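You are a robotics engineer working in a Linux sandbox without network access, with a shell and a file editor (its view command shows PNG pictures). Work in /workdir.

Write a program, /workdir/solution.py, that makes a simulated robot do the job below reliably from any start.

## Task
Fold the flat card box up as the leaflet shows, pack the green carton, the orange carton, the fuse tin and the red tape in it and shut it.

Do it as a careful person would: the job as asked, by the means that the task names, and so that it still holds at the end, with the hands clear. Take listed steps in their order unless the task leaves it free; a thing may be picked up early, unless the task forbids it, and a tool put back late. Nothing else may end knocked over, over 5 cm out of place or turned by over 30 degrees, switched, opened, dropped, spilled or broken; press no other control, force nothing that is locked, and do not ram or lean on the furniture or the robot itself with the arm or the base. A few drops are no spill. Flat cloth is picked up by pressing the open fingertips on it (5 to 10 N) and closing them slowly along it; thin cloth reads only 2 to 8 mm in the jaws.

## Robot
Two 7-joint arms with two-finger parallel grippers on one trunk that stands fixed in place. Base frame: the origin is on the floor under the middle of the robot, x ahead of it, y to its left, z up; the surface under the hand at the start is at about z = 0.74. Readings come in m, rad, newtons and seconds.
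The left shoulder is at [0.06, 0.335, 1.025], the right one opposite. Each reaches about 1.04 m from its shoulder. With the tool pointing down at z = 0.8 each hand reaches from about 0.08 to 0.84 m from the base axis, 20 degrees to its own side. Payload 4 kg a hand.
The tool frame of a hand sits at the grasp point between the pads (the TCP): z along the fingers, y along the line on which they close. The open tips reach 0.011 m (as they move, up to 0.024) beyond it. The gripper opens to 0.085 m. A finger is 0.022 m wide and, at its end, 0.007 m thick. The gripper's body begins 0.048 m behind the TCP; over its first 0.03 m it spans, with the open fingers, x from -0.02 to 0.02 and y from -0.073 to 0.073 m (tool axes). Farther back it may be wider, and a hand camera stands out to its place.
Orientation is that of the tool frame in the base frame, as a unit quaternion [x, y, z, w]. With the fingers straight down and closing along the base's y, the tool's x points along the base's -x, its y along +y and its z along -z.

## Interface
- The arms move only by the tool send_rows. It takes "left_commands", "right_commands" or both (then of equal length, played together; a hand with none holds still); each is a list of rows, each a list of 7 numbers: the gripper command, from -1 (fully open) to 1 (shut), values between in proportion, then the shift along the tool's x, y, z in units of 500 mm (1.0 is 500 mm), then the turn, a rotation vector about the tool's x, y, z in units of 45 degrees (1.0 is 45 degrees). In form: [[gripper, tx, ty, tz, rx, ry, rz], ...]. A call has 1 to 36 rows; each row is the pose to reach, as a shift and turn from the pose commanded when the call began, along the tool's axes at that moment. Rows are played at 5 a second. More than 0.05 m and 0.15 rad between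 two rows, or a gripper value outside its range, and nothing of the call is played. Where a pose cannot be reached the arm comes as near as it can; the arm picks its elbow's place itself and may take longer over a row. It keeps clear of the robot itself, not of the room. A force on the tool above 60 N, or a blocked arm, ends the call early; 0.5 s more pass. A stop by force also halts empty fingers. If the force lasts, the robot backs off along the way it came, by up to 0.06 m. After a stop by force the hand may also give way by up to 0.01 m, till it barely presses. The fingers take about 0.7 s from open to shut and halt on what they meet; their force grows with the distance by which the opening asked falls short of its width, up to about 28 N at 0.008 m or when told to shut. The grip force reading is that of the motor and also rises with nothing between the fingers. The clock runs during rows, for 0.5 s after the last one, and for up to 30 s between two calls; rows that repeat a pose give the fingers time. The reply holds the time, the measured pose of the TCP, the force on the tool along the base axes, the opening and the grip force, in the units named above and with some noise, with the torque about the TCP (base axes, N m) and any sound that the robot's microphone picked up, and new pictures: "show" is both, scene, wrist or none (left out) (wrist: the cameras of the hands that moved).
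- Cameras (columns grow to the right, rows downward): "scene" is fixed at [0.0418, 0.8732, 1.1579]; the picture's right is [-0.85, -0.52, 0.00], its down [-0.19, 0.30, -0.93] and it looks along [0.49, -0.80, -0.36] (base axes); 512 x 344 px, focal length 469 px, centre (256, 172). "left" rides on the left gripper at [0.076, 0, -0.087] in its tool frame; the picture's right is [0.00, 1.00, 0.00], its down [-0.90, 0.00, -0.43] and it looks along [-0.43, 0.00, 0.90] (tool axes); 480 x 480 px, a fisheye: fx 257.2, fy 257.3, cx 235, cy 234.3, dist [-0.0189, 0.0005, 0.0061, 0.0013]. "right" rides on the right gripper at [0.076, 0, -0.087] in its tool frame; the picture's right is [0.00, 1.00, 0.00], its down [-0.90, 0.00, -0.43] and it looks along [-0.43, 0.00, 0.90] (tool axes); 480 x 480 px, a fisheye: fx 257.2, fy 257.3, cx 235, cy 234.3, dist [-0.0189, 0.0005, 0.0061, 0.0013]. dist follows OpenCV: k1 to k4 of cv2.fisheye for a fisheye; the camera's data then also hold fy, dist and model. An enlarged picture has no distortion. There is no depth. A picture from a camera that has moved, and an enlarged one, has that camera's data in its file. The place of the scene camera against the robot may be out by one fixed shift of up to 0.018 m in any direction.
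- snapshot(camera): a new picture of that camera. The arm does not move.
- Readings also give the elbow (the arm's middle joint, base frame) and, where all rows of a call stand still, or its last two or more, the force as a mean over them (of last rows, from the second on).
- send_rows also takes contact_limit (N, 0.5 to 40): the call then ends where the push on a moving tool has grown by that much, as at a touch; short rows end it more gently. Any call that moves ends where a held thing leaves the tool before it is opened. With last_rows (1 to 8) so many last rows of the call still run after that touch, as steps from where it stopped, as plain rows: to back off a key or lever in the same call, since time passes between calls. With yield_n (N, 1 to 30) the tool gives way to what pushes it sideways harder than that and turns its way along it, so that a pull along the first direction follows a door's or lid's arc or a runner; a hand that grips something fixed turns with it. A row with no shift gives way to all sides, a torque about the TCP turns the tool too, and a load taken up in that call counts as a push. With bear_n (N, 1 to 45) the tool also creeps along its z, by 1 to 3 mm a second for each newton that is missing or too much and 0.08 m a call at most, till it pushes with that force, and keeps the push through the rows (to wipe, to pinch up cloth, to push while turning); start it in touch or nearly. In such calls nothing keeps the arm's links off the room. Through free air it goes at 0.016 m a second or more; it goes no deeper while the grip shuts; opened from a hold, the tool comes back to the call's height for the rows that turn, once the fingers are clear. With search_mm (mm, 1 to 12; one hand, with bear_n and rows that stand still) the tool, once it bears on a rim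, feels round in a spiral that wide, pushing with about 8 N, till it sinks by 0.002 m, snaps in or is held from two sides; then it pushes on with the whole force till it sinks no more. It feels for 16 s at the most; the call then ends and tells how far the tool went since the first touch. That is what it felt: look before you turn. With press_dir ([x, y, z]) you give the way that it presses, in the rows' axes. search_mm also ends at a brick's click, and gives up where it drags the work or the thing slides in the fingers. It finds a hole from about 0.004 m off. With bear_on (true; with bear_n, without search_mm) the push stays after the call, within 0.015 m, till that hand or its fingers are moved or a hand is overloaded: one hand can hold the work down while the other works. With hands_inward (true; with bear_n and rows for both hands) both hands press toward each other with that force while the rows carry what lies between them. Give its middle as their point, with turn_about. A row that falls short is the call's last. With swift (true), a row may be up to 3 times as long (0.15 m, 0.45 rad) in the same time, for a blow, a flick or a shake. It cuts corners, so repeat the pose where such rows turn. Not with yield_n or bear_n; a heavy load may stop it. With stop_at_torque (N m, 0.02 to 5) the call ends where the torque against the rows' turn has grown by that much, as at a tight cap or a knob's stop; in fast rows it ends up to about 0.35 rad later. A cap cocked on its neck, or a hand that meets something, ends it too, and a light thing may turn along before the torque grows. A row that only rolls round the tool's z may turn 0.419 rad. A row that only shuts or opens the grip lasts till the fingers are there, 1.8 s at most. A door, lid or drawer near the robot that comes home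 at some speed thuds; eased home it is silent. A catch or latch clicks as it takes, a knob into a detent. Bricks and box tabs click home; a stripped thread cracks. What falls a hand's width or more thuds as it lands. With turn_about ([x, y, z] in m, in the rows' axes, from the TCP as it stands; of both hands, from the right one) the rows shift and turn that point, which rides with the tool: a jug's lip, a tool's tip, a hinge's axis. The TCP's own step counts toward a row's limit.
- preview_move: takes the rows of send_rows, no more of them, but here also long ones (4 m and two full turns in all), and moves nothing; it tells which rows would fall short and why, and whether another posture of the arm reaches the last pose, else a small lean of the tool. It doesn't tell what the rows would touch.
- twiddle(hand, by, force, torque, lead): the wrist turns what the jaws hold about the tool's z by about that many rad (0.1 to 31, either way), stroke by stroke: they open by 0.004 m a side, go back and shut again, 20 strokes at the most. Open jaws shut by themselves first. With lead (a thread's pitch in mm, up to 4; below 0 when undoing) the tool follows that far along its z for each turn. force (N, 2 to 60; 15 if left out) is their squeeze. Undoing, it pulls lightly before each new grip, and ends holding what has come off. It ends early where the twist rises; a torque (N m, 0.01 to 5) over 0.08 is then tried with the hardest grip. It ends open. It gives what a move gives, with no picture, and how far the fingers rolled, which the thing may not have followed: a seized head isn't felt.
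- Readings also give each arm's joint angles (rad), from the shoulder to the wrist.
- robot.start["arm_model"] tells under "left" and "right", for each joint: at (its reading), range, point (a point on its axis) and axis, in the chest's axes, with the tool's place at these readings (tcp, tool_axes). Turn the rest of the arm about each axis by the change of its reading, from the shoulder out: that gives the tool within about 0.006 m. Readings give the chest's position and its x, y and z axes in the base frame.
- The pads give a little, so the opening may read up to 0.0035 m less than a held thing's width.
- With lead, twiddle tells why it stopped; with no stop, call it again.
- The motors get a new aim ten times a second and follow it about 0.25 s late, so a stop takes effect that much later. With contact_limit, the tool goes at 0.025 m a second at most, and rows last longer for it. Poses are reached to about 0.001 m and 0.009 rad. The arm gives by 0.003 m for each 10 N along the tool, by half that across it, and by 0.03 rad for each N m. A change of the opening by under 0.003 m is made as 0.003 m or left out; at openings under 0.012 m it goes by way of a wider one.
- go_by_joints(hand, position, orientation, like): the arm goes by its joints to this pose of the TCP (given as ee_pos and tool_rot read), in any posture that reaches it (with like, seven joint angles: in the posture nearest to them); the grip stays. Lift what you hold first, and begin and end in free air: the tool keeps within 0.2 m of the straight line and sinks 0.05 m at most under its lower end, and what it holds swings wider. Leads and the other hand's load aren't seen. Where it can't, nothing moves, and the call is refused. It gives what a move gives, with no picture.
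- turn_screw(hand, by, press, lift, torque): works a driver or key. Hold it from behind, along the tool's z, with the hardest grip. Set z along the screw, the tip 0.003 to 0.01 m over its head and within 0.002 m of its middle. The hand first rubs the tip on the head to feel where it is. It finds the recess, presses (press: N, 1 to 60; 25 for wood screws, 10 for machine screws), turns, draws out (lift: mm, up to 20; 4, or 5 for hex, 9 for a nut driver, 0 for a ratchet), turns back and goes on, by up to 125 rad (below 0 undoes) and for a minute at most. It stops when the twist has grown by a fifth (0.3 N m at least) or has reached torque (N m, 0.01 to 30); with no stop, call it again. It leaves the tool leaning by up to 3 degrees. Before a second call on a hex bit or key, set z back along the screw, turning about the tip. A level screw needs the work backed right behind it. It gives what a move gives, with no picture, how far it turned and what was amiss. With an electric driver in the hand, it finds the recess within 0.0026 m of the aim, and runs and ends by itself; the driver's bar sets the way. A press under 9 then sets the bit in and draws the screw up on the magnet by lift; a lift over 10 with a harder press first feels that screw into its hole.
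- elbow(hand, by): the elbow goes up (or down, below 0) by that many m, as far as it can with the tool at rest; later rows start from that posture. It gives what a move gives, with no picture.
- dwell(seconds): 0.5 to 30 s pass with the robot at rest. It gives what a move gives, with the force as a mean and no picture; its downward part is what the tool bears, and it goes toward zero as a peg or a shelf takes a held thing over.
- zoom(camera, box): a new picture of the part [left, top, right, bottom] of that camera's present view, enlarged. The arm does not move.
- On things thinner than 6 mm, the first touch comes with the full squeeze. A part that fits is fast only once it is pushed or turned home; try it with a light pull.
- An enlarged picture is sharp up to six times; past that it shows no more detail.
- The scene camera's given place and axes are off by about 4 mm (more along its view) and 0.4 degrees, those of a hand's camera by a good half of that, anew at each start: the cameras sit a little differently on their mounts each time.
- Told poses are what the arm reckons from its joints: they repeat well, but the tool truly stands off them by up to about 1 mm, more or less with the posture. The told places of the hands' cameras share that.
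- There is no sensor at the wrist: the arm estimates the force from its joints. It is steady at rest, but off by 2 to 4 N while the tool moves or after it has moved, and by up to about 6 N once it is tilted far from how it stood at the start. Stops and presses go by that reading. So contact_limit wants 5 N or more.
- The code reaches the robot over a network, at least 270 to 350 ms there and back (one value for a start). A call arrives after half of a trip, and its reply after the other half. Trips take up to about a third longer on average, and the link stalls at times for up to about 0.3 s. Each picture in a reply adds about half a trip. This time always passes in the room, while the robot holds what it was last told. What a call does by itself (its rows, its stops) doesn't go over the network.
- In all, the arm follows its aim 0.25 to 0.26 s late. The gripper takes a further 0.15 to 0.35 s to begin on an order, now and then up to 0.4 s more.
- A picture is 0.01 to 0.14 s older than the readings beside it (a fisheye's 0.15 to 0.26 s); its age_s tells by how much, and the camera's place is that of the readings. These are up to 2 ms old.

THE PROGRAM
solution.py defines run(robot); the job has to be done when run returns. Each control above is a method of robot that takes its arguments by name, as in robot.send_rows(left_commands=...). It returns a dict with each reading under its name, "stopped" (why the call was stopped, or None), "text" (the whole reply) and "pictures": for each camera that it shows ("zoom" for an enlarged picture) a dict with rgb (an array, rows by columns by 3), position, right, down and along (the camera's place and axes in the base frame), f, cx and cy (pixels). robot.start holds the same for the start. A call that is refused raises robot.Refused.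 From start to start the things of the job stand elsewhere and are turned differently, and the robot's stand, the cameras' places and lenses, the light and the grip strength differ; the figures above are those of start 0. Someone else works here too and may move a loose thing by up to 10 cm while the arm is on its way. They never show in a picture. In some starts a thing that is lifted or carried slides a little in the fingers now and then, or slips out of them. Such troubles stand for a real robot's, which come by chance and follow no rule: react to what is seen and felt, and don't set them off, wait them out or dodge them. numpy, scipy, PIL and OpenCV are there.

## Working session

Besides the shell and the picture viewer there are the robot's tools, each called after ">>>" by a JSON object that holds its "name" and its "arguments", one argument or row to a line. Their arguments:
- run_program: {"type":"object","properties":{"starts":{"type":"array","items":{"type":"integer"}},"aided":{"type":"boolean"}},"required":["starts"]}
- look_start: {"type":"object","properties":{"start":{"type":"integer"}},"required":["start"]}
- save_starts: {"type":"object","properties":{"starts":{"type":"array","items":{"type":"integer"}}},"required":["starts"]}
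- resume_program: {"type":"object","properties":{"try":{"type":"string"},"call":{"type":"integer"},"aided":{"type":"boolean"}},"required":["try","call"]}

Start 0 reads:
clock: 0.0
left_ee_pos: [0.4418, 0.1256, 1.0699]
left_tool_rot: [0.0, 1.0, -0.001, 0.0]
left_ft_force: [0.0, 0.0, 0.0]
left_torque: [0.0, 0.0, 0.0]
left_width: 0.0851
left_finger_force: 0.1
left_joint angles: [-0.014, 0.386, -0.75, 1.41, 0.26, 1.447, 2.41]
left_elbow: [0.2139, 0.339, 1.4161]
right_ee_pos: [0.4679, -0.2771, 1.0201]
right_tool_rot: [0.0, 1.0, 0.0, 0.0]
right_ft_force: [0.0, 0.0, 0.0]
right_torque: [0.0, 0.0, 0.0]
right_width: 0.0851
right_finger_force: 0.1
right_joint angles: [-0.4, 0.358, -0.728, 1.606, 0.246, 1.272, 2.772]
right_elbow: [0.1891, -0.3921, 1.42]
chest position: [0.0001, 0.0001, 1.025]
chest axes: [[1.0, 0.0004, 0.0], [-0.0004, 1.0, 0.0], [0.0, 0.0, 1.0]]
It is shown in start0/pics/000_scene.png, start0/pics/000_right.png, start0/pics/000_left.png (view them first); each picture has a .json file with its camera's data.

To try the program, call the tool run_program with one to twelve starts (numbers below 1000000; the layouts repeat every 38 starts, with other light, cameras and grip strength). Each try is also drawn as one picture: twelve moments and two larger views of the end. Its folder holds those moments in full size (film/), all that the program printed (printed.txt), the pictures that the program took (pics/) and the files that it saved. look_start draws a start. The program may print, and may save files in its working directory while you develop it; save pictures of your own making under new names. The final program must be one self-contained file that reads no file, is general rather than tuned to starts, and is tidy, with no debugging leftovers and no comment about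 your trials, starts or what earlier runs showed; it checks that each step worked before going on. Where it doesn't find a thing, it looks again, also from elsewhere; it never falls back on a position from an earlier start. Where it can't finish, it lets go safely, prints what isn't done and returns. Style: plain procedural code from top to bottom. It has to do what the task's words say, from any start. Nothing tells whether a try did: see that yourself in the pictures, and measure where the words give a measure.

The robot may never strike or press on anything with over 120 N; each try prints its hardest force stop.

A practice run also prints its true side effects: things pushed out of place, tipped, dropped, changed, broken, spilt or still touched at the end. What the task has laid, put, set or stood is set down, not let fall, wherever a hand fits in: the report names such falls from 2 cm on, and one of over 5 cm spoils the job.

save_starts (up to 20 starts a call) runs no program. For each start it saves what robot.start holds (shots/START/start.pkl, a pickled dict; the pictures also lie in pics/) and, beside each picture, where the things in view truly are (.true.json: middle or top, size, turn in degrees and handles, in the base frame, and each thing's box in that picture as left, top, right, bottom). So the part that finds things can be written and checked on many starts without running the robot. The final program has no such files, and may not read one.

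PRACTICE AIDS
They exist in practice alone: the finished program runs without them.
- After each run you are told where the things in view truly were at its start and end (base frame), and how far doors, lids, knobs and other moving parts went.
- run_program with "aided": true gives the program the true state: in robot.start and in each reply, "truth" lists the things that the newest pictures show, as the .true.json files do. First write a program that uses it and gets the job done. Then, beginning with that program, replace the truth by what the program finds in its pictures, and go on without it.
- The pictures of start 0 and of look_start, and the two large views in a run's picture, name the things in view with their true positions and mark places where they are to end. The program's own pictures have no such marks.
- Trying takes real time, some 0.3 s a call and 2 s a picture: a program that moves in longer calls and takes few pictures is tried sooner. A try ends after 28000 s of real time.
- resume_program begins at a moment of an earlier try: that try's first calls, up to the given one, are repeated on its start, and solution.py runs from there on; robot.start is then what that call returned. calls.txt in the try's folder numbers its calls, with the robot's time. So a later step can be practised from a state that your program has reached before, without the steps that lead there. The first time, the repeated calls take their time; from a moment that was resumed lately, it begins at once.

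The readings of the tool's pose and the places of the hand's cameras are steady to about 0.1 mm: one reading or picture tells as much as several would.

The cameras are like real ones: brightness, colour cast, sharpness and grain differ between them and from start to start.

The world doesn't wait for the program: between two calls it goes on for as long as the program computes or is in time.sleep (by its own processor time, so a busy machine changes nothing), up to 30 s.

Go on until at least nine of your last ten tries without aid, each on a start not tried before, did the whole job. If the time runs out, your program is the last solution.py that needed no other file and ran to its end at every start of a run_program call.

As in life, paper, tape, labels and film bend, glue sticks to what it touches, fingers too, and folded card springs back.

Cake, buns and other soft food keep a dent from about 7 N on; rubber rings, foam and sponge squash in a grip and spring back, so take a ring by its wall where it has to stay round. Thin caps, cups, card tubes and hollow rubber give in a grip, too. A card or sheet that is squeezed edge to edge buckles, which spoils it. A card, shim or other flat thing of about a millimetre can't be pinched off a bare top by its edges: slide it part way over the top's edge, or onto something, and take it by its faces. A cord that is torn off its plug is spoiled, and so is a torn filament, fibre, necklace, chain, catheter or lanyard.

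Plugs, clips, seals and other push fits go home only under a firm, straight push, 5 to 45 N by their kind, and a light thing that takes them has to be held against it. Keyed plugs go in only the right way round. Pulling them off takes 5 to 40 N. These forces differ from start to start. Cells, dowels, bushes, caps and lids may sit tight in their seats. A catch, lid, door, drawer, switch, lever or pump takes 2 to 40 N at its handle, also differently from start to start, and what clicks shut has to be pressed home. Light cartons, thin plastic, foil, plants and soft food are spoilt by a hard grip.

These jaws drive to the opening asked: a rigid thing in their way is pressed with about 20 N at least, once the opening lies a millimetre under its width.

```bash
cd /workdir; ls -laR . | head -50; cat start0/pics/*.json; nproc; free -g; python3 -V
```

```text
.:
total 16
drwxr-xr-x  4 agent agent 4096 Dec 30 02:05 .
drwxr-xr-x 22 root  root  4096 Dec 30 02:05 ..
drwxr-xr-x  2 agent agent 4096 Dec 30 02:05 pics
drwxr-xr-x  3 agent agent 4096 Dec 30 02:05 start0

./pics:
total 8
drwxr-xr-x 2 agent agent 4096 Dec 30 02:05 .
drwxr-xr-x 4 agent agent 4096 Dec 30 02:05 ..

./start0:
total 12
drwxr-xr-x 3 agent agent 4096 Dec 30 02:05 .
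drwxr-xr-x 4 agent agent 4096 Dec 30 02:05 ..
drwxr-xr-x 2 agent agent 4096 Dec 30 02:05 pics

./start0/pics:
total 944
drwxr-xr-x 2 agent agent   4096 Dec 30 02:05 .
drwxr-xr-x 3 agent agent   4096 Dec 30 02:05 ..
-rw-r--r-- 1 agent agent    273 Jan  1  1970 000_left.json
-rw-r--r-- 1 agent agent 341797 Jan  1  1970 000_left.png
-rw-r--r-- 1 agent agent    268 Jan  1  1970 000_right.json
-rw-r--r-- 1 agent agent 313363 Jan  1  1970 000_right.png
-rw-r--r-- 1 agent agent    197 Jan  1  1970 000_scene.json
-rw-r--r-- 1 agent agent 285636 Jan  1  1970 000_scene.png
{"position": [0.3663, 0.1249, 1.1577], "right": [-0.0026, 1.0, -0.0017], "down": [0.9026, 0.0031, 0.4306], "along": [0.4306, -0.0004, -0.9026], "f": 257.2, "cx": 235.0, "cy": 234.3, "fy": 257.3, "dist": [-0.0189, 0.0005, 0.0061, 0.0013], "model": "fisheye", "age_s": 0.223}{"position": [0.392, -0.2772, 1.107], "right": [-0.0032, 1.0, 0.0003], "down": [0.9023, 0.0028, 0.431], "along": [0.431, 0.0016, -0.9023], "f": 257.2, "cx": 235.0, "cy": 234.3, "fy": 257.3, "dist": [-0.0189, 0.0005, 0.0061, 0.0013], "model": "fisheye", "age_s": 0.255}{"position": [0.0418, 0.8732, 1.1579], "right": [-0.8516, -0.5243, 0.0], "down": [-0.1872, 0.304, -0.9341], "along": [0.4897, -0.7954, -0.357], "f": 469.0, "cx": 256.0, "cy": 172.0, "age_s": 0.096}2
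               total        used        free      shared  buff/cache   available
Mem:               3           0           3           0           0           3
Swap:              0           0           0
Python 3.13.15
```

View /workdir/start0/pics/000_scene.png

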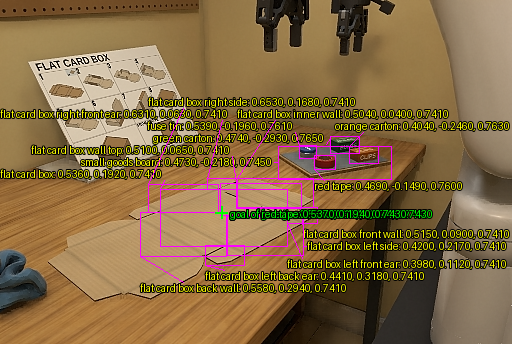

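View /workdir/start0/pics/000_left.png

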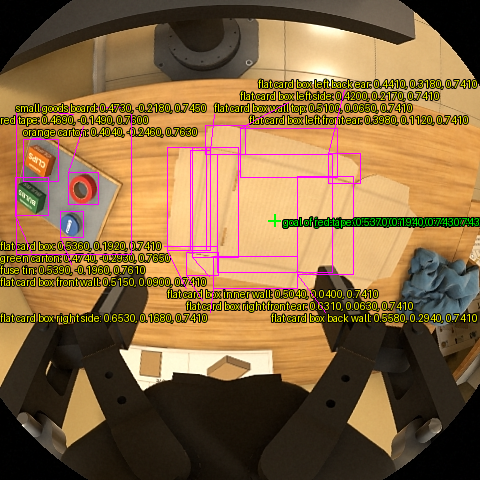

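View /workdir/start0/pics/000_right.png

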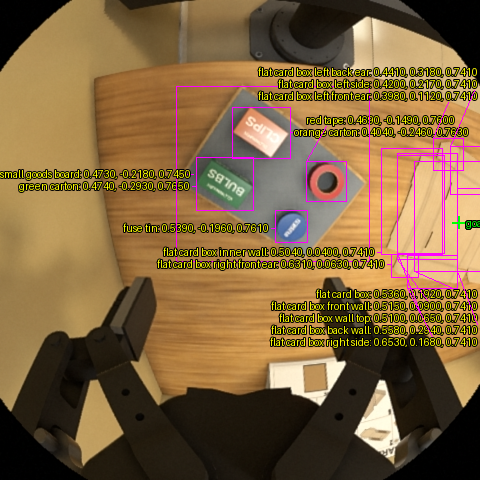

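>>> {"name": "save_starts", "arguments": {
  "starts": [0,1,2,3,4,5,6,7,8,9,10,11,12,13,14,15,16,17,18,19]
}}

```text
shots/0: start.pkl, pics/000_scene.true.json, pics/000_right.true.json, pics/000_left.true.json
shots/1: start.pkl, pics/000_scene.true.json, pics/000_right.true.json, pics/000_left.true.json
shots/2: start.pkl, pics/000_scene.true.json, pics/000_right.true.json, pics/000_left.true.json
shots/3: start.pkl, pics/000_scene.true.json, pics/000_right.true.json, pics/000_left.true.json
shots/4: start.pkl, pics/000_scene.true.json, pics/000_right.true.json, pics/000_left.true.json
shots/5: start.pkl, pics/000_scene.true.json, pics/000_right.true.json, pics/000_left.true.json
shots/6: start.pkl, pics/000_scene.true.json, pics/000_right.true.json, pics/000_left.true.json
shots/7: start.pkl, pics/000_scene.true.json, pics/000_right.true.json, pics/000_left.true.json
shots/8: start.pkl, pics/000_scene.true.json, pics/000_right.true.json, pics/000_left.true.json
shots/9: start.pkl, pics/000_scene.true.json, pics/000_right.true.json, pics/000_left.true.json
shots/10: start.pkl, pics/000_scene.true.json, pics/000_right.true.json, pics/000_left.true.json
shots/11: start.pkl, pics/000_scene.true.json, pics/000_right.true.json, pics/000_left.true.json
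shots/12: start.pkl, pics/000_scene.true.json, pics/000_right.true.json, pics/000_left.true.json
shots/13: start.pkl, pics/000_scene.true.json, pics/000_right.true.json, pics/000_left.true.json
shots/14: start.pkl, pics/000_scene.true.json, pics/000_right.true.json, pics/000_left.true.json
shots/15: start.pkl, pics/000_scene.true.json, pics/000_right.true.json, pics/000_left.true.json
shots/16: start.pkl, pics/000_scene.true.json, pics/000_right.true.json, pics/000_left.true.json
shots/17: start.pkl, pics/000_scene.true.json, pics/000_right.true.json, pics/000_left.true.json
shots/18: start.pkl, pics/000_scene.true.json, pics/000_right.true.json, pics/000_left.true.json
shots/19: start.pkl, pics/000_scene.true.json, pics/000_right.true.json, pics/000_left.true.json
```

>>> {"name": "save_starts", "arguments": {
  "starts": [20,21,22,23,24,25,26,27,28,29,30,31,32,33,34,35,36,37]
}}

```text
shots/20: start.pkl, pics/000_scene.true.json, pics/000_right.true.json, pics/000_left.true.json
shots/21: start.pkl, pics/000_scene.true.json, pics/000_right.true.json, pics/000_left.true.json
shots/22: start.pkl, pics/000_scene.true.json, pics/000_right.true.json, pics/000_left.true.json
shots/23: start.pkl, pics/000_scene.true.json, pics/000_right.true.json, pics/000_left.true.json
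shots/24: start.pkl, pics/000_scene.true.json, pics/000_right.true.json, pics/000_left.true.json
shots/25: start.pkl, pics/000_scene.true.json, pics/000_right.true.json, pics/000_left.true.json
shots/26: start.pkl, pics/000_scene.true.json, pics/000_right.true.json, pics/000_left.true.json
shots/27: start.pkl, pics/000_scene.true.json, pics/000_right.true.json, pics/000_left.true.json
shots/28: start.pkl, pics/000_scene.true.json, pics/000_right.true.json, pics/000_left.true.json
shots/29: start.pkl, pics/000_scene.true.json, pics/000_right.true.json, pics/000_left.true.json
shots/30: start.pkl, pics/000_scene.true.json, pics/000_right.true.json, pics/000_left.true.json
shots/31: start.pkl, pics/000_scene.true.json, pics/000_right.true.json, pics/000_left.true.json
shots/32: start.pkl, pics/000_scene.true.json, pics/000_right.true.json, pics/000_left.true.json
shots/33: start.pkl, pics/000_scene.true.json, pics/000_right.true.json, pics/000_left.true.json
shots/34: start.pkl, pics/000_scene.true.json, pics/000_right.true.json, pics/000_left.true.json
shots/35: start.pkl, pics/000_scene.true.json, pics/000_right.true.json, pics/000_left.true.json
shots/36: start.pkl, pics/000_scene.true.json, pics/000_right.true.json, pics/000_left.true.json
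shots/37: start.pkl, pics/000_scene.true.json, pics/000_right.true.json, pics/000_left.true.json
```

```bash
cd /workdir; ls shots/0 shots/0/pics; cat shots/0/pics/000_left.true.json; echo; python3 -c "
import pickle
d=pickle.load(open('shots/0/start.pkl','rb'))
for k,v in d.items():
    if k=='pictures':
        for c,p in v.items():
            print(c,{a:(b if a!='rgb' else b.shape) for a,b in p.items()})
    else: print(k,':',v)
"
```

```text
shots/0:
pics
start.pkl

shots/0/pics:
000_left.json
000_left.png
000_left.true.json
000_right.json
000_right.png
000_right.true.json
000_scene.json
000_scene.png
000_scene.true.json
{"time_s": 0.0, "things": [{"name": "flat card box", "centre": [0.536, 0.192, 0.741], "size": [0.193, 0.163, 0.003], "yaw": -12.0, "tilt": 0, "foot_top_z": [0.74, 0.743], "box": [217, 154, 332, 272]}, {"name": "green carton", "centre": [0.474, -0.293, 0.765], "size": [0.066, 0.038, 0.028], "yaw": -124.0, "tilt": 0, "foot_top_z": [0.751, 0.779], "box": [15, 177, 48, 215]}, {"name": "flat card box inside", "top": [0.537, 0.194, 0.743], "size": [0.166, 0.126], "yaw": -12.0}, {"name": "orange carton", "centre": [0.404, -0.246, 0.763], "size": [0.06, 0.04, 0.024], "yaw": -124.0, "tilt": 0, "foot_top_z": [0.751, 0.775], "box": [23, 139, 58, 181]}, {"name": "fuse tin", "centre": [0.539, -0.196, 0.761], "size": [0.045, 0.045, 0.02], "yaw": 146.0, "tilt": 0, "foot_top_z": [0.751, 0.771], "box": [60, 211, 83, 237]}, {"name": "red tape", "centre": [0.469, -0.149, 0.76], "size": [0.052, 0.052, 0.019], "yaw": 146.0, "tilt": 0, "foot_top_z": [0.751, 0.77], "box": [68, 172, 98, 204]}, {"name": "small goods board", "centre": [0.473, -0.218, 0.745], "size": [0.17, 0.24, 0.011], "yaw": 146.0, "tilt": 0, "foot_top_z": [0.74, 0.751], "box": [16, 107, 131, 254]}, {"name":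 "flat card box left front ear", "centre": [0.398, 0.112, 0.741], "handles": [[0.402, 0.088, 0.741]], "moves": "turns", "axis": [-0.98, 0.2, 0.0], "pivot": [0.403, 0.14, 0.741], "now": -0.0, "shut_open": [90.0, 0.0], "box": [205, 125, 245, 154]}, {"name": "flat card box front wall", "centre": [0.515, 0.09, 0.741], "moves": "turns", "axis": [-0.98, 0.2, 0.0], "pivot": [0.52, 0.112, 0.741], "now": -0.0, "shut_open": [90.0, 0.0], "box": [192, 147, 238, 257]}, {"name": "flat card box wall top", "centre": [0.51, 0.065, 0.741], "moves": "turns", "axis": [-0.98, 0.2, 0.0], "pivot": [0.51, 0.068, 0.741], "now": -0.0, "shut_open": [90.0, 0.0], "box": [190, 150, 210, 250]}, {"name": "flat card box left side", "centre": [0.42, 0.217, 0.741], "moves": "turns", "axis": [0.2, 0.98, 0.0], "pivot": [0.442, 0.212, 0.741], "now": 0.0, "shut_open": [90.0, 0.0], "box": [240, 128, 337, 177]}, {"name": "flat card box inner wall", "centre": [0.504, 0.04, 0.741], "handles": [[0.502, 0.026, 0.741]], "moves": "turns", "axis": [-0.98, 0.2, 0.0], "pivot": [0.509, 0.062, 0.741], "now": 0.0, "shut_open": [90.0, 0.0], "box": [167, 147, 206, 250]}, {"name": "flat card box left back ear", "centre": [0.441, 0.318, 0.741], "handles": [[0.454, 0.335, 0.741]], "moves": "turns", "axis": [0.98, -0.2, 0.0], "pivot": [0.435, 0.293, 0.741], "now": 0.0, "shut_open": [90.0, 0.0], "box": [328, 153, 360, 183]}, {"name": "flat card box right front ear", "centre": [0.631, 0.063, 0.741], "handles": [[0.622, 0.043, 0.741]], "moves": "turns", "axis": [-0.98, 0.2, 0.0], "pivot": [0.638, 0.091, 0.741], "now": -0.0, "shut_open": [90.0, 0.0], "box": [186, 252, 218, 275]}, {"name": "flat card box back wall", "centre": [0.558, 0.294, 0.741], "moves": "turns", "axis": [0.98, -0.2, 0.0], "pivot": [0.553, 0.272, 0.741], "now": -0.0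, "shut_open": [90.0, 0.0], "box": [297, 176, 353, 274]}, {"name": "flat card box right side", "centre": [0.653, 0.168, 0.741], "moves": "turns", "axis": [-0.2, -0.98, 0.0], "pivot": [0.631, 0.173, 0.741], "now": 0.0, "shut_open": [90.0, 0.0], "box": [213, 256, 297, 288]}]}
stopped : None
text : clock: 0.0
left_ee_pos: [0.4418, 0.1256, 1.0699]
left_tool_rot: [0.0, 1.0, -0.001, 0.0]
left_ft_force: [0.0, 0.0, 0.0]
left_torque: [0.0, 0.0, 0.0]
left_width: 0.0851
left_finger_force: 0.1
left_joint angles: [-0.014, 0.386, -0.75, 1.41, 0.26, 1.447, 2.41]
left_elbow: [0.2139, 0.339, 1.4161]
right_ee_pos: [0.4679, -0.2771, 1.0201]
right_tool_rot: [0.0, 1.0, 0.0, 0.0]
right_ft_force: [0.0, 0.0, 0.0]
right_torque: [0.0, 0.0, 0.0]
right_width: 0.0851
right_finger_force: 0.1
right_joint angles: [-0.4, 0.358, -0.728, 1.606, 0.246, 1.272, 2.772]
right_elbow: [0.1891, -0.3921, 1.42]
chest position: [0.0001, 0.0001, 1.025]
chest axes: [[1.0, 0.0004, 0.0], [-0.0004, 1.0, 0.0], [0.0, 0.0, 1.0]]
clock : 0.0
left_ee_pos : [0.4418, 0.1256, 1.0699]
left_tool_rot : [0.0, 1.0, -0.001, 0.0]
left_ft_force : [0.0, 0.0, 0.0]
left_torque : [0.0, 0.0, 0.0]
left_width : 0.0851
left_finger_force : 0.1
left_joint angles : [-0.014, 0.386, -0.75, 1.41, 0.26, 1.447, 2.41]
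left_elbow : [0.2139, 0.339, 1.4161]
right_ee_pos : [0.4679, -0.2771, 1.0201]
right_tool_rot : [0.0, 1.0, 0.0, 0.0]
right_ft_force : [0.0, 0.0, 0.0]
right_torque : [0.0, 0.0, 0.0]
right_width : 0.0851
right_finger_force : 0.1
right_joint angles : [-0.4, 0.358, -0.728, 1.606, 0.246, 1.272, 2.772]
right_elbow : [0.1891, -0.3921, 1.42]
chest position : [0.0001, 0.0001, 1.025]
chest axes : [[1.0, 0.0004, 0.0], [-0.0004, 1.0, 0.0], [0.0, 0.0, 1.0]]
scene {'position': array([0.0418, 0.8732, 1.1579]), 'right': array([-0.8516, -0.5243,  0.    ]), 'down': array([-0.1872,  0.304 , -0.9341]), 'along': array([ 0.4897, -0.7954, -0.357 ]), 'f': 469.0, 'cx': 256.0, 'cy': 172.0, 'age_s': 0.096, 'rgb': (344, 512, 3)}
right {'position': array([ 0.392 , -0.2772,  1.107 ]), 'right': array([-3.2e-03,  1.0e+00,  3.0e-04]), 'down': array([0.9023, 0.0028, 0.431 ]), 'along': array([ 0.431 ,  0.0016, -0.9023]), 'f': 257.2, 'cx': 235.0, 'cy': 234.3, 'fy': 257.3, 'dist': array([-0.0189,  0.0005,  0.0061,  0.0013]), 'model': 'fisheye', 'age_s': 0.255, 'rgb': (480, 480, 3)}
left {'position': array([0.3663, 0.1249, 1.1577]), 'right': array([-0.0026,  1.    , -0.0017]), 'down': array([0.9026, 0.0031, 0.4306]), 'along': array([ 4.306e-01, -4.000e-04, -9.026e-01]), 'f': 257.2, 'cx': 235.0, 'cy': 234.3, 'fy': 257.3, 'dist': array([-0.0189,  0.0005,  0.0061,  0.0013]), 'model': 'fisheye', 'age_s': 0.223, 'rgb': (480, 480, 3)}
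arm_model : {'left': {'at': [-0.01414, 0.38519, -0.75049, 1.40935, 0.25918, 1.4467, 2.41117], 'range': [[-3.05433, 3.05433], [-2.19911, 2.19911], [-3.05433, 3.05433], [0.03491, 2.53073], [-3.05433, 3.05433], [-2.04204, 2.04204], [-3.05433, 3.05433]], 'point': [[0.06, 0.33, -0.1284], [0.0599, 0.3354, 0.0], [0.1389, 0.3429, 0.195], [0.214, 0.3393, 0.3916], [0.364, 0.1964, 0.3677], [0.4421, 0.1261, 0.3547], [0.442, 0.1255, 0.1873]], 'axis': [[0.0, 0.0, -1.0], [-0.0141, 0.9999, 0.0], [0.3758, 0.0053, 0.9267], [0.6216, 0.7402, -0.2563], [0.7388, -0.6628, -0.1224], [0.6676, 0.7445, -0.0019], [-0.0003, -0.0023, -1.0]], 'slides': [False, False, False, False, False, False, False], 'tcp': [0.4419, 0.1252, 0.0452], 'tool_axes': [[-1.0, 0.0006, 0.0003], [0.0006, 1.0, -0.0023], [-0.0003, -0.0023, -1.0]]}, 'right': {'at': [-0.39951, 0.35744, -0.72833, 1.60553, 0.24662, 1.27287, 2.77106], 'range': [[-3.05433, 3.05433], [-2.19911, 2.19911], [-3.05433, 3.05433], [0.03491, 2.53073], [-3.05433, 3.05433], [-2.04204, 2.04204], [-3.05433, 3.05433]], 'point': [[0.06, -0.33, -0.1284], [0.0579, -0.335, 0.0], [0.1232, -0.3695, 0.1971], [0.1892, -0.3922, 0.3957], [0.3732, -0.3142, 0.336], [0.4675, -0.2774, 0.3049], [0.4675, -0.2773, 0.1375]], 'axis': [[0.0, 0.0, 1.0], [0.389, 0.9212, 0.0], [-0.3223, 0.1361, -0.9368], [-0.2842, 0.9301, 0.2329], [-0.8913, -0.3458, 0.2934], [-0.3618, 0.9322, -0.0006], [-0.0004, 0.0005, 1.0]], 'slides': [False, False, False, False, False, False, False], 'tcp': [0.4676, -0.2774, -0.0046], 'tool_axes': [[-1.0, 0.0003, -0.0004], [0.0003, 1.0, -0.0005], [0.0004, -0.0005, -1.0]]}}
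```

```bash
cd /workdir; python3 -c "
import json
for c in ['scene','right']:
    d=json.load(open(f'shots/0/pics/000_{c}.true.json'))
    print(c)
    for t in d['things']: print('  ',t)
"
python3 -c "
from PIL import Image
import numpy as np
for cam,(w,h) in dict(scene=(512,344),left=(480,480)).items():
    im=Image.new('RGB',(w*4,h*3))
    for i in range(12):
        im.paste(Image.open(f'shots/{i}/pics/000_{cam}.png'),((i%4)*w,(i//4)*h))
    im.save(f'/tmp/m_{cam}.png')
"
```

```text
scene
   {'name': 'flat card box', 'centre': [0.536, 0.192, 0.741], 'size': [0.193, 0.163, 0.003], 'yaw': -12.0, 'tilt': 0, 'foot_top_z': [0.74, 0.743], 'box': [160, 189, 287, 246]}
   {'name': 'green carton', 'centre': [0.474, -0.293, 0.765], 'size': [0.066, 0.038, 0.028], 'yaw': -124.0, 'tilt': 0, 'foot_top_z': [0.751, 0.779], 'box': [330, 136, 359, 153]}
   {'name': 'flat card box inside', 'top': [0.537, 0.194, 0.743], 'size': [0.166, 0.126], 'yaw': -12.0}
   {'name': 'orange carton', 'centre': [0.404, -0.246, 0.763], 'size': [0.06, 0.04, 0.024], 'yaw': -124.0, 'tilt': 0, 'foot_top_z': [0.751, 0.775], 'box': [349, 146, 378, 163]}
   {'name': 'fuse tin', 'centre': [0.539, -0.196, 0.761], 'size': [0.045, 0.045, 0.02], 'yaw': 146.0, 'tilt': 0, 'foot_top_z': [0.751, 0.771], 'box': [299, 145, 316, 158]}
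   {'name': 'red tape', 'centre': [0.469, -0.149, 0.76], 'size': [0.052, 0.052, 0.019], 'yaw': 146.0, 'tilt': 0, 'foot_top_z': [0.751, 0.77], 'box': [314, 155, 335, 169]}
   {'name': 'small goods board', 'centre': [0.473, -0.218, 0.745], 'size': [0.17, 0.24, 0.011], 'yaw': 146.0, 'tilt': 0, 'foot_top_z': [0.74, 0.751], 'box': [278, 146, 391, 179]}
   {'name': 'flat card box left front ear', 'centre': [0.398, 0.112, 0.741], 'handles': [[0.402, 0.088, 0.741]], 'moves': 'turns', 'axis': [-0.98, 0.2, 0.0], 'pivot': [0.403, 0.14, 0.741], 'now': -0.0, 'shut_open': [90.0, 0.0], 'box': [287, 207, 317, 223]}
   {'name': 'flat card box front wall', 'centre': [0.515, 0.09, 0.741], 'moves': 'turns', 'axis': [-0.98, 0.2, 0.0], 'pivot': [0.52, 0.112, 0.741], 'now': -0.0, 'shut_open': [90.0, 0.0], 'box': [220, 183, 301, 215]}
   {'name': 'flat card box wall top', 'centre': [0.51, 0.065, 0.741], 'moves': 'turns', 'axis': [-0.98, 0.2, 0.0], 'pivot': [0.51, 0.068, 0.741], 'now': -0.0, 'shut_open': [90.0, 0.0], 'box': [236, 183, 301, 208]}
   {'name': 'flat card box left side', 'centre': [0.42, 0.217, 0.741], 'moves': 'turns', 'axis': [0.2, 0.98, 0.0], 'pivot': [0.442, 0.212, 0.741], 'now': 0.0, 'shut_open': [90.0, 0.0], 'box': [227, 216, 303, 255]}
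   {'name': 'flat card box inner wall', 'centre': [0.504, 0.04, 0.741], 'handles': [[0.502, 0.026, 0.741]], 'moves': 'turns', 'axis': [-0.98, 0.2, 0.0], 'pivot': [0.509, 0.062, 0.741], 'now': 0.0, 'shut_open': [90.0, 0.0], 'box': [237, 178, 313, 207]}
   {'name': 'flat card box left back ear', 'centre': [0.441, 0.318, 0.741], 'handles': [[0.454, 0.335, 0.741]], 'moves': 'turns', 'axis': [0.98, -0.2, 0.0], 'pivot': [0.435, 0.293, 0.741], 'now': 0.0, 'shut_open': [90.0, 0.0], 'box': [205, 245, 244, 265]}
   {'name': 'flat card box right front ear', 'centre': [0.631, 0.063, 0.741], 'handles': [[0.622, 0.043, 0.741]], 'moves': 'turns', 'axis': [-0.98, 0.2, 0.0], 'pivot': [0.638, 0.091, 0.741], 'now': -0.0, 'shut_open': [90.0, 0.0], 'box': [207, 178, 237, 189]}
   {'name': 'flat card box back wall', 'centre': [0.558, 0.294, 0.741], 'moves': 'turns', 'axis': [0.98, -0.2, 0.0], 'pivot': [0.553, 0.272, 0.741], 'now': -0.0, 'shut_open': [90.0, 0.0], 'box': [140, 212, 226, 256]}
   {'name': 'flat card box right side', 'centre': [0.653, 0.168, 0.741], 'moves': 'turns', 'axis': [-0.2, -0.98, 0.0], 'pivot': [0.631, 0.173, 0.741], 'now': 0.0, 'shut_open': [90.0, 0.0], 'box': [148, 184, 218, 212]}
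right
   {'name': 'flat card box', 'centre': [0.536, 0.192, 0.741], 'size': [0.193, 0.163, 0.003], 'yaw': -12.0, 'tilt': 0, 'foot_top_z': [0.74, 0.743], 'box': [414, 161, 492, 271]}
   {'name': 'green carton', 'centre': [0.474, -0.293, 0.765], 'size': [0.066, 0.038, 0.028], 'yaw': -124.0, 'tilt': 0, 'foot_top_z': [0.751, 0.779], 'box': [196, 157, 253, 210]}
   {'name': 'flat card box inside', 'top': [0.537, 0.194, 0.743], 'size': [0.166, 0.126], 'yaw': -12.0}
   {'name': 'orange carton', 'centre': [0.404, -0.246, 0.763], 'size': [0.06, 0.04, 0.024], 'yaw': -124.0, 'tilt': 0, 'foot_top_z': [0.751, 0.775], 'box': [232, 107, 290, 158]}
   {'name': 'fuse tin', 'centre': [0.539, -0.196, 0.761], 'size': [0.045, 0.045, 0.02], 'yaw': 146.0, 'tilt': 0, 'foot_top_z': [0.751, 0.771], 'box': [275, 210, 307, 242]}
   {'name': 'red tape', 'centre': [0.469, -0.149, 0.76], 'size': [0.052, 0.052, 0.019], 'yaw': 146.0, 'tilt': 0, 'foot_top_z': [0.751, 0.77], 'box': [306, 161, 346, 201]}
   {'name': 'small goods board', 'centre': [0.473, -0.218, 0.745], 'size': [0.17, 0.24, 0.011], 'yaw': 146.0, 'tilt': 0, 'foot_top_z': [0.74, 0.751], 'box': [176, 86, 369, 261]}
   {'name': 'flat card box left front ear', 'centre': [0.398, 0.112, 0.741], 'handles': [[0.402, 0.088, 0.741]], 'moves': 'turns', 'axis': [-0.98, 0.2, 0.0], 'pivot': [0.403, 0.14, 0.741], 'now': -0.0, 'shut_open': [90.0, 0.0], 'box': [433, 138, 463, 170]}
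   {'name': 'flat card box front wall', 'centre': [0.515, 0.09, 0.741], 'moves': 'turns', 'axis': [-0.98, 0.2, 0.0], 'pivot': [0.52, 0.112, 0.741], 'now': -0.0, 'shut_open': [90.0, 0.0], 'box': [397, 153, 457, 259]}
   {'name': 'flat card box wall top', 'centre': [0.51, 0.065, 0.741], 'moves': 'turns', 'axis': [-0.98, 0.2, 0.0], 'pivot': [0.51, 0.068, 0.741], 'now': -0.0, 'shut_open': [90.0, 0.0], 'box': [397, 155, 444, 253]}
   {'name': 'flat card box left side', 'centre': [0.42, 0.217, 0.741], 'moves': 'turns', 'axis': [0.2, 0.98, 0.0], 'pivot': [0.442, 0.212, 0.741], 'now': 0.0, 'shut_open': [90.0, 0.0], 'box': [450, 146, 498, 194]}
   {'name': 'flat card box inner wall', 'centre': [0.504, 0.04, 0.741], 'handles': [[0.502, 0.026, 0.741]], 'moves': 'turns', 'axis': [-0.98, 0.2, 0.0], 'pivot': [0.509, 0.062, 0.741], 'now': 0.0, 'shut_open': [90.0, 0.0], 'box': [381, 148, 442, 254]}
   {'name': 'flat card box left back ear', 'centre': [0.441, 0.318, 0.741], 'handles': [[0.454, 0.335, 0.741]], 'moves': 'turns', 'axis': [0.98, -0.2, 0.0], 'pivot': [0.435, 0.293, 0.741], 'now': 0.0, 'shut_open': [90.0, 0.0], 'box': [488, 174, 504, 199]}
   {'name': 'flat card box right front ear', 'centre': [0.631, 0.063, 0.741], 'handles': [[0.622, 0.043, 0.741]], 'moves': 'turns', 'axis': [-0.98, 0.2, 0.0], 'pivot': [0.638, 0.091, 0.741], 'now': -0.0, 'shut_open': [90.0, 0.0], 'box': [391, 254, 418, 277]}
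   {'name': 'flat card box back wall', 'centre': [0.558, 0.294, 0.741], 'moves': 'turns', 'axis': [0.98, -0.2, 0.0], 'pivot': [0.553, 0.272, 0.741], 'now': -0.0, 'shut_open': [90.0, 0.0], 'box': [457, 188, 498, 271]}
   {'name': 'flat card box right side', 'centre': [0.653, 0.168, 0.741], 'moves': 'turns', 'axis': [-0.2, -0.98, 0.0], 'pivot': [0.631, 0.173, 0.741], 'now': 0.0, 'shut_open': [90.0, 0.0], 'box': [407, 255, 457, 288]}
```

View /tmp/m_scene.png

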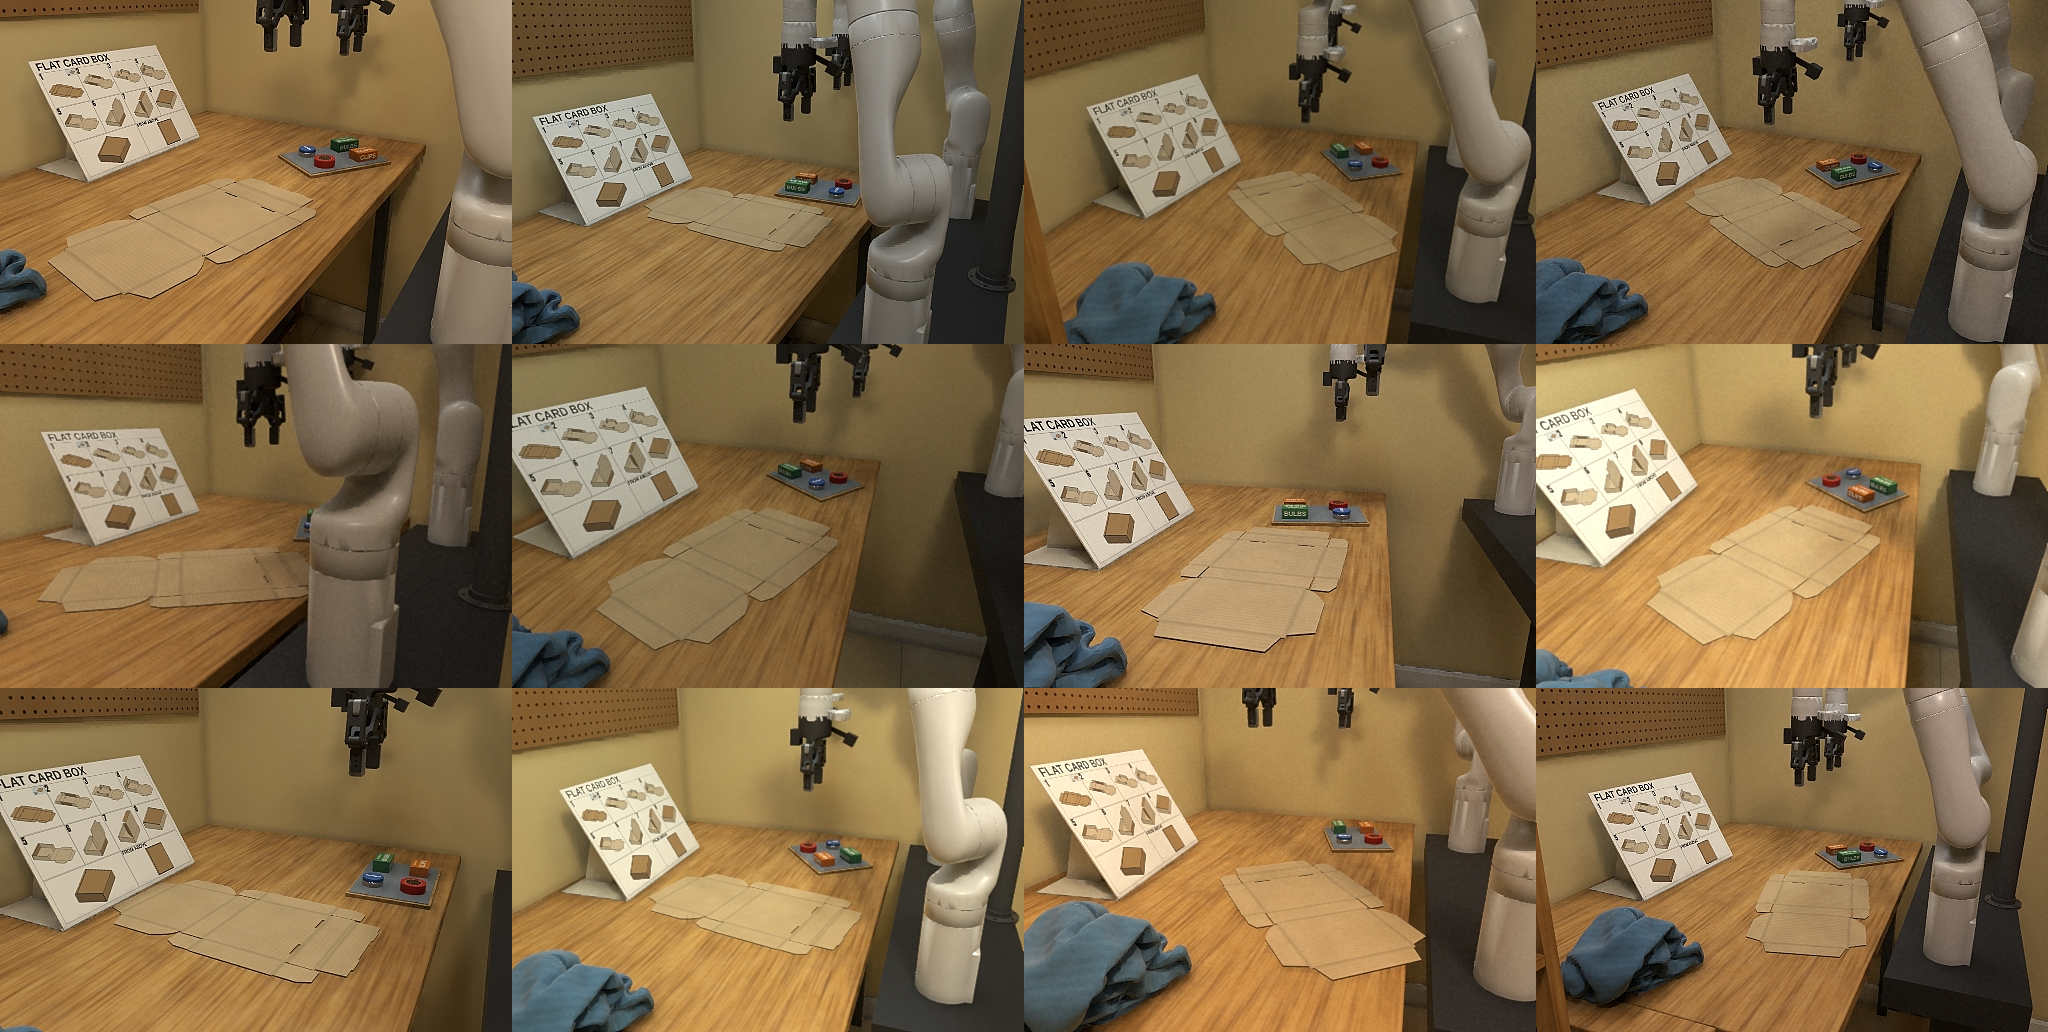

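View /tmp/m_left.png

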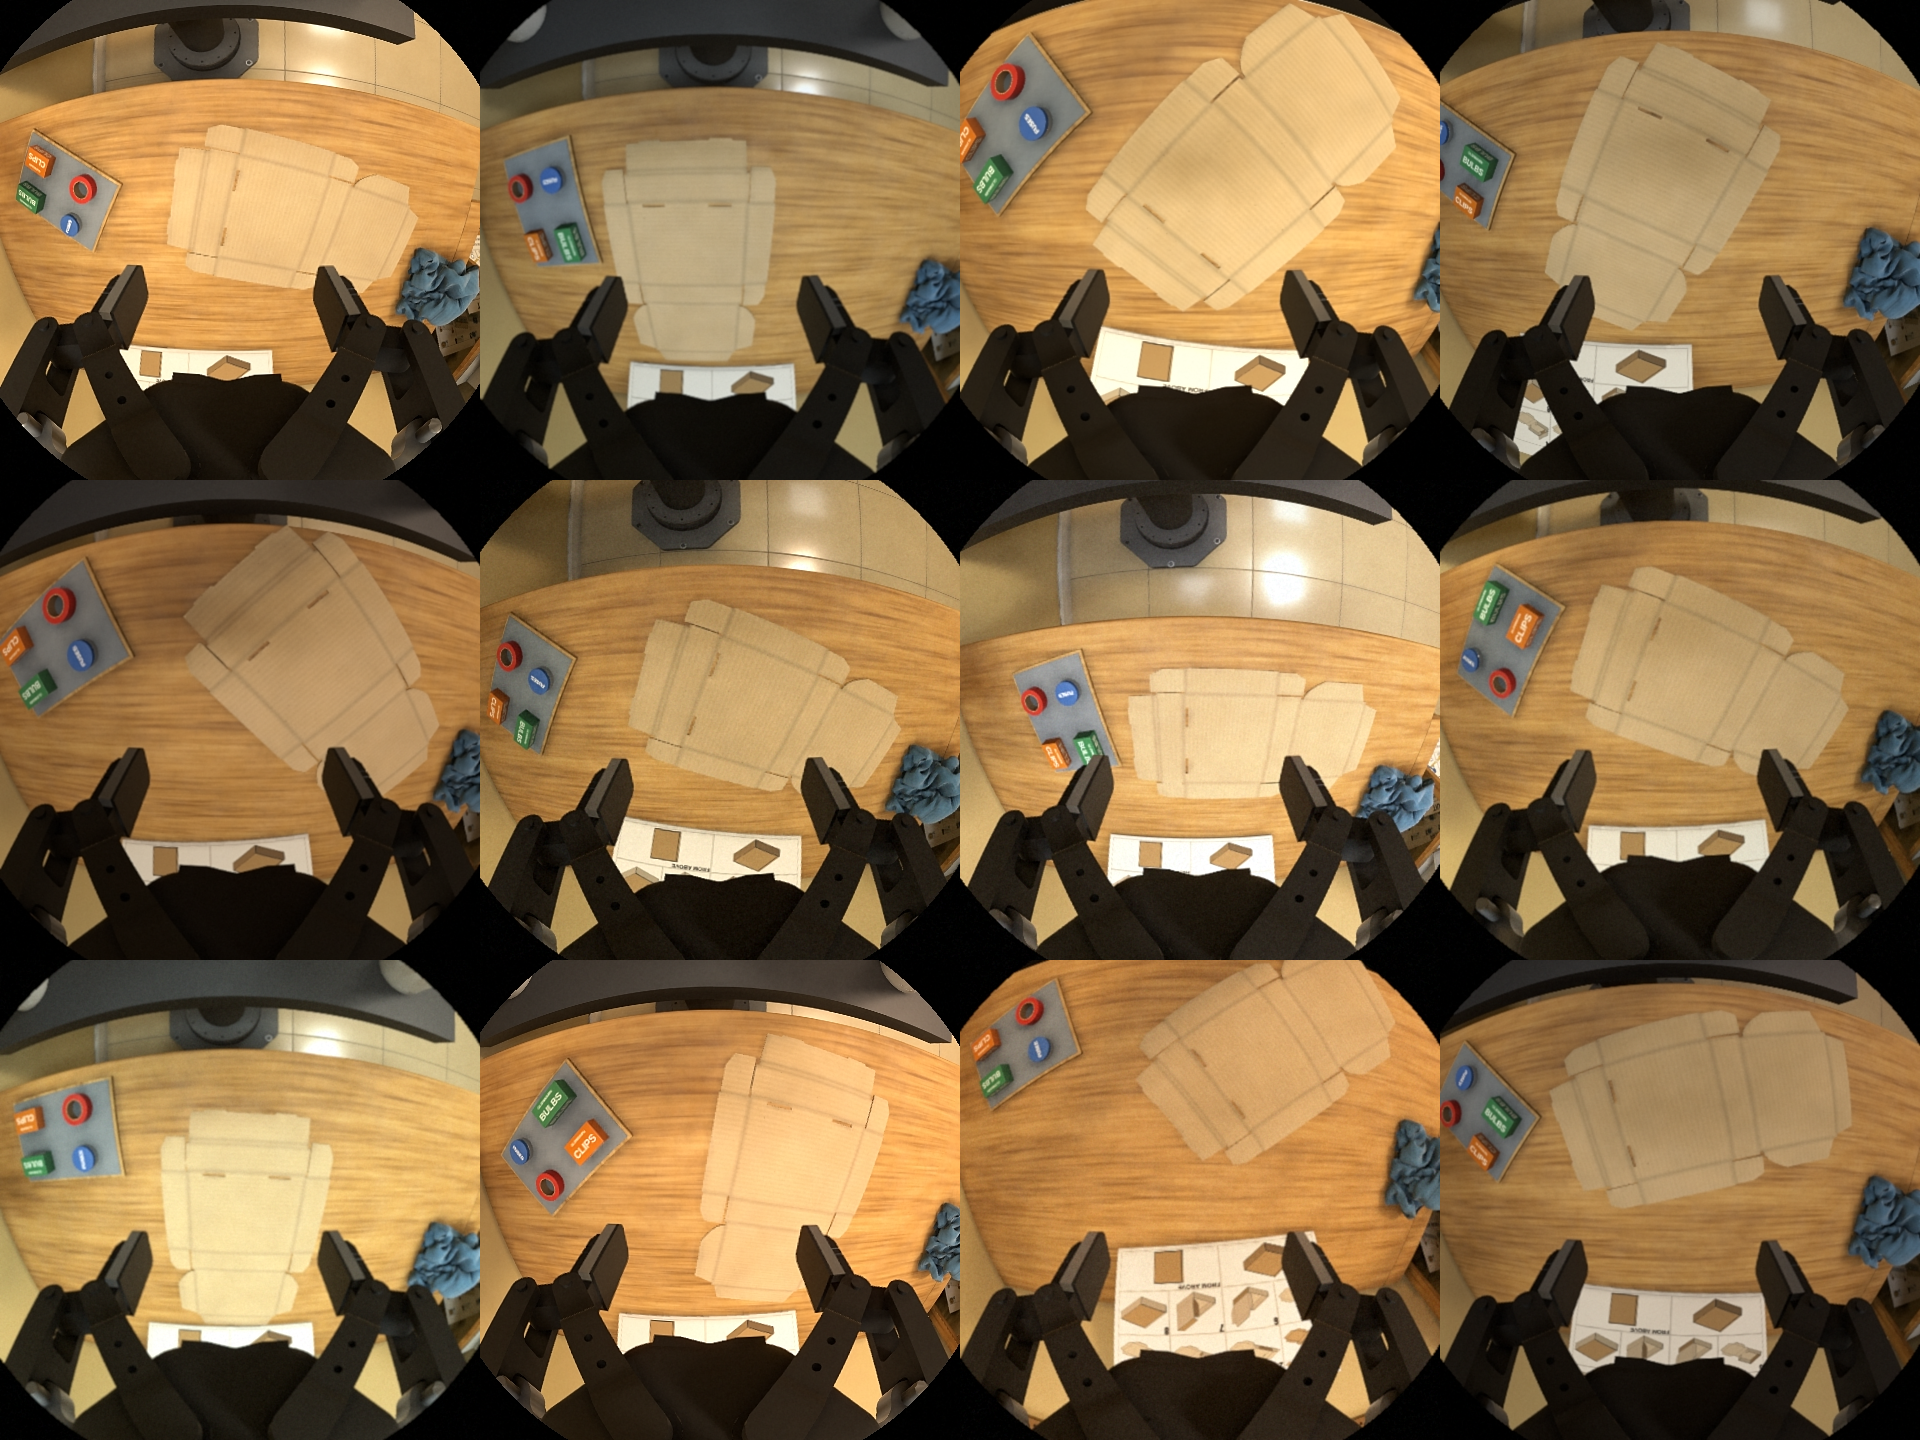

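```bash
cd /workdir; cat > tab.py <<'E'
import json,pickle,numpy as np
for s in range(38):
    T={}
    for c in ['scene','left','right']:
        for t in json.load(open(f'shots/{s}/pics/000_{c}.true.json'))['things']: T[t['name']]=t
    d=pickle.load(open(f'shots/{s}/start.pkl','rb'))
    b=T['flat card box']; g=T.get('small goods board')
    print(s,b['centre'],b['size'],b['yaw'],'board',g['centre'][:2],g['yaw'],'L',d['left_ee_pos'],'R',d['right_ee_pos'], d['chest position'])
    print('    ',[(n,T[n]['size']) for n in ['green carton','orange carton','fuse tin','red tape'] if n in T], set(T)-{'green carton','orange carton','fuse tin','red tape'} if s==0 else len(T))
E
python3 tab.py
cat > solution.py <<'E'
import numpy as np
from PIL import Image
def run(robot):
    r=robot.zoom(camera='scene',box=[20,35,210,180])
    print(r['text'])
    r=robot.zoom(camera='scene',box=[30,45,120,135])
    r=robot.zoom(camera='scene',box=[95,40,185,130])
    r=robot.zoom(camera='left',box=[150,100,430,310])
    print({k:v for k,v in r['pictures']['zoom'].items() if k!='rgb'}, r['pictures']['zoom']['rgb'].shape)
    print(dir(robot))
E
```

```text
0 [0.536, 0.192, 0.741] [0.193, 0.163, 0.003] -12.0 board [0.473, -0.218] 146.0 L [0.4418, 0.1256, 1.0699] R [0.4679, -0.2771, 1.0201] [0.0001, 0.0001, 1.025]
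     [('green carton', [0.066, 0.038, 0.028]), ('orange carton', [0.06, 0.04, 0.024]), ('fuse tin', [0.045, 0.045, 0.02]), ('red tape', [0.052, 0.052, 0.019])] {'flat card box', 'flat card box inside', 'flat card box left back ear', 'flat card box front wall', 'flat card box left front ear', 'flat card box inner wall', 'flat card box right side', 'flat card box back wall', 'flat card box wall top', 'flat card box left side', 'small goods board', 'flat card box right front ear'}
1 [0.507, -0.042, 0.741] [0.193, 0.163, 0.003] -90.0 board [0.431, -0.303] -84.0 L [0.3765, 0.0011, 1.0421] R [0.4334, -0.4461, 1.0443] [0.0001, 0.0001, 1.0246]
     [('green carton', [0.066, 0.038, 0.028]), ('orange carton', [0.06, 0.04, 0.024]), ('fuse tin', [0.045, 0.045, 0.02]), ('red tape', [0.052, 0.052, 0.019])] 16Traceback (most recent call last):
  File "/workdir/tab.py", line 8, in <module>
    print(s,b['centre'],b['size'],b['yaw'],'board',g['centre'][:2],g['yaw'],'L',d['left_ee_pos'],'R',d['right_ee_pos'], d['chest position'])
                                                   ~^^^^^^^^^^
TypeError: 'NoneType' object is not subscriptable
```

>>> {"name": "run_program", "arguments": {
  "starts": [0],
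  "aided": true
}}

```text
start 0: the program ran to its end; ended at 2 s after 4 calls; force stops 0; side effects: none; picture: runs/003_start0/film.png
truly, at the start (base frame, m): flat card box middle [0.536, 0.192, 0.741], turned -12.0 degrees; green carton middle [0.474, -0.293, 0.765], turned -124.0 degrees; flat card box inside top [0.537, 0.194, 0.743], turned -12.0 degrees; orange carton middle [0.404, -0.246, 0.763], turned -124.0 degrees; fuse tin middle [0.539, -0.196, 0.761], turned 146.0 degrees; red tape middle [0.469, -0.149, 0.76], turned 146.0 degrees; small goods board middle [0.473, -0.218, 0.745], turned 146.0 degrees; flat card box left front ear middle [0.398, 0.112, 0.741], turned to -0.0 degrees (shut 90.0, open 0.0); flat card box front wall middle [0.515, 0.09, 0.741], turned to -0.0 degrees (shut 90.0, open 0.0); flat card box wall top middle [0.51, 0.065, 0.741], turned to -0.0 degrees (shut 90.0, open 0.0); flat card box left side middle [0.42, 0.217, 0.741], turned to 0.0 degrees (shut 90.0, open 0.0); flat card box inner wall middle [0.504, 0.04, 0.741], turned to 0.0 degrees (shut 90.0, open 0.0); flat card box left back ear middle [0.441, 0.318, 0.741], turned to 0.0 degrees (shut 90.0, open 0.0); flat card box right front ear middle [0.631, 0.063, 0.741], turned to -0.0 degrees (shut 90.0, open 0.0); flat card box back wall middle [0.558, 0.294, 0.741], turned to -0.0 degrees (shut 90.0, open 0.0); flat card box right side middle [0.653, 0.168, 0.741], turned to 0.0 degrees (shut 90.0, open 0.0)
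truly, at the end (base frame, m): flat card box middle [0.536, 0.192, 0.741], turned -12.0 degrees; green carton middle [0.474, -0.293, 0.765], turned -124.0 degrees; flat card box inside top [0.537, 0.194, 0.743], turned -12.0 degrees; orange carton middle [0.404, -0.246, 0.763], turned -124.0 degrees; fuse tin middle [0.539, -0.196, 0.761], turned 146.0 degrees; red tape middle [0.469, -0.149, 0.76], turned 146.0 degrees; small goods board middle [0.473, -0.218, 0.745], turned 146.0 degrees; flat card box left front ear middle [0.398, 0.112, 0.741], turned to -0.0 degrees (shut 90.0, open 0.0); flat card box front wall middle [0.515, 0.09, 0.741], turned to -0.0 degrees (shut 90.0, open 0.0); flat card box wall top middle [0.51, 0.065, 0.741], turned to -0.0 degrees (shut 90.0, open 0.0); flat card box left side middle [0.42, 0.217, 0.741], turned to 0.0 degrees (shut 90.0, open 0.0); flat card box inner wall middle [0.504, 0.04, 0.741], turned to 0.0 degrees (shut 90.0, open 0.0); flat card box left back ear middle [0.441, 0.318, 0.741], turned to 0.0 degrees (shut 90.0, open 0.0); flat card box right front ear middle [0.631, 0.063, 0.741], turned to -0.0 degrees (shut 90.0, open 0.0); flat card box back wall middle [0.558, 0.294, 0.741], turned to -0.0 degrees (shut 90.0, open 0.0); flat card box right side middle [0.653, 0.168, 0.741], turned to 0.0 degrees (shut 90.0, open 0.0)
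truly, parts that move: flat card box left front ear turns from 90 (shut) to 0 (open) degrees: -0 at the start, -0 to -0 on the way, -0 at the end; flat card box front wall turns from 90 (shut) to 0 (open) degrees: -0 at the start, -0 to -0 on the way, -0 at the end; flat card box wall top turns from 90 (shut) to 0 (open) degrees: -0 at the start, -0 to -0 on the way, -0 at the end; flat card box left side turns from 90 (shut) to 0 (open) degrees: 0 at the start, 0 to 0 on the way, 0 at the end; flat card box inner wall turns from 90 (shut) to 0 (open) degrees: 0 at the start, 0 to 0 on the way, 0 at the end; flat card box left back ear turns from 90 (shut) to 0 (open) degrees: 0 at the start, 0 to 0 on the way, 0 at the end; flat card box right front ear turns from 90 (shut) to 0 (open) degrees: -0 at the start, -0 to -0 on the way, -0 at the end; flat card box back wall turns from 90 (shut) to 0 (open) degrees: -0 at the start, -0 to -0 on the way, -0 at the end
2.37 times; it has an f, cx and cy of its own
{'position': array([0.3663, 0.1249, 1.1577]), 'right': array([-0.0027,  1.    , -0.0018]), 'down': array([0.9027, 0.0032, 0.4304]), 'along': array([ 4.304e-01, -4.000e-04, -9.027e-01]), 'f': 322.2, 'cx': 123.3, 'cy': 299.8, 'age_s': 0.202} (480, 480, 3)
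['Refused', '__class__', '__delattr__', '__dict__', '__dir__', '__doc__', '__eq__', '__firstlineno__', '__format__', '__ge__', '__getattr__', '__getattribute__', '__getstate__', '__gt__', '__hash__', '__init__', '__init_subclass__', '__le__', '__lt__', '__module__', '__ne__', '__new__', '__reduce__', '__reduce_ex__', '__repr__', '__setattr__', '__sizeof__', '__static_attributes__', '__str__', '__subclasshook__', '__weakref__', '_answer', '_n', 'start']
```

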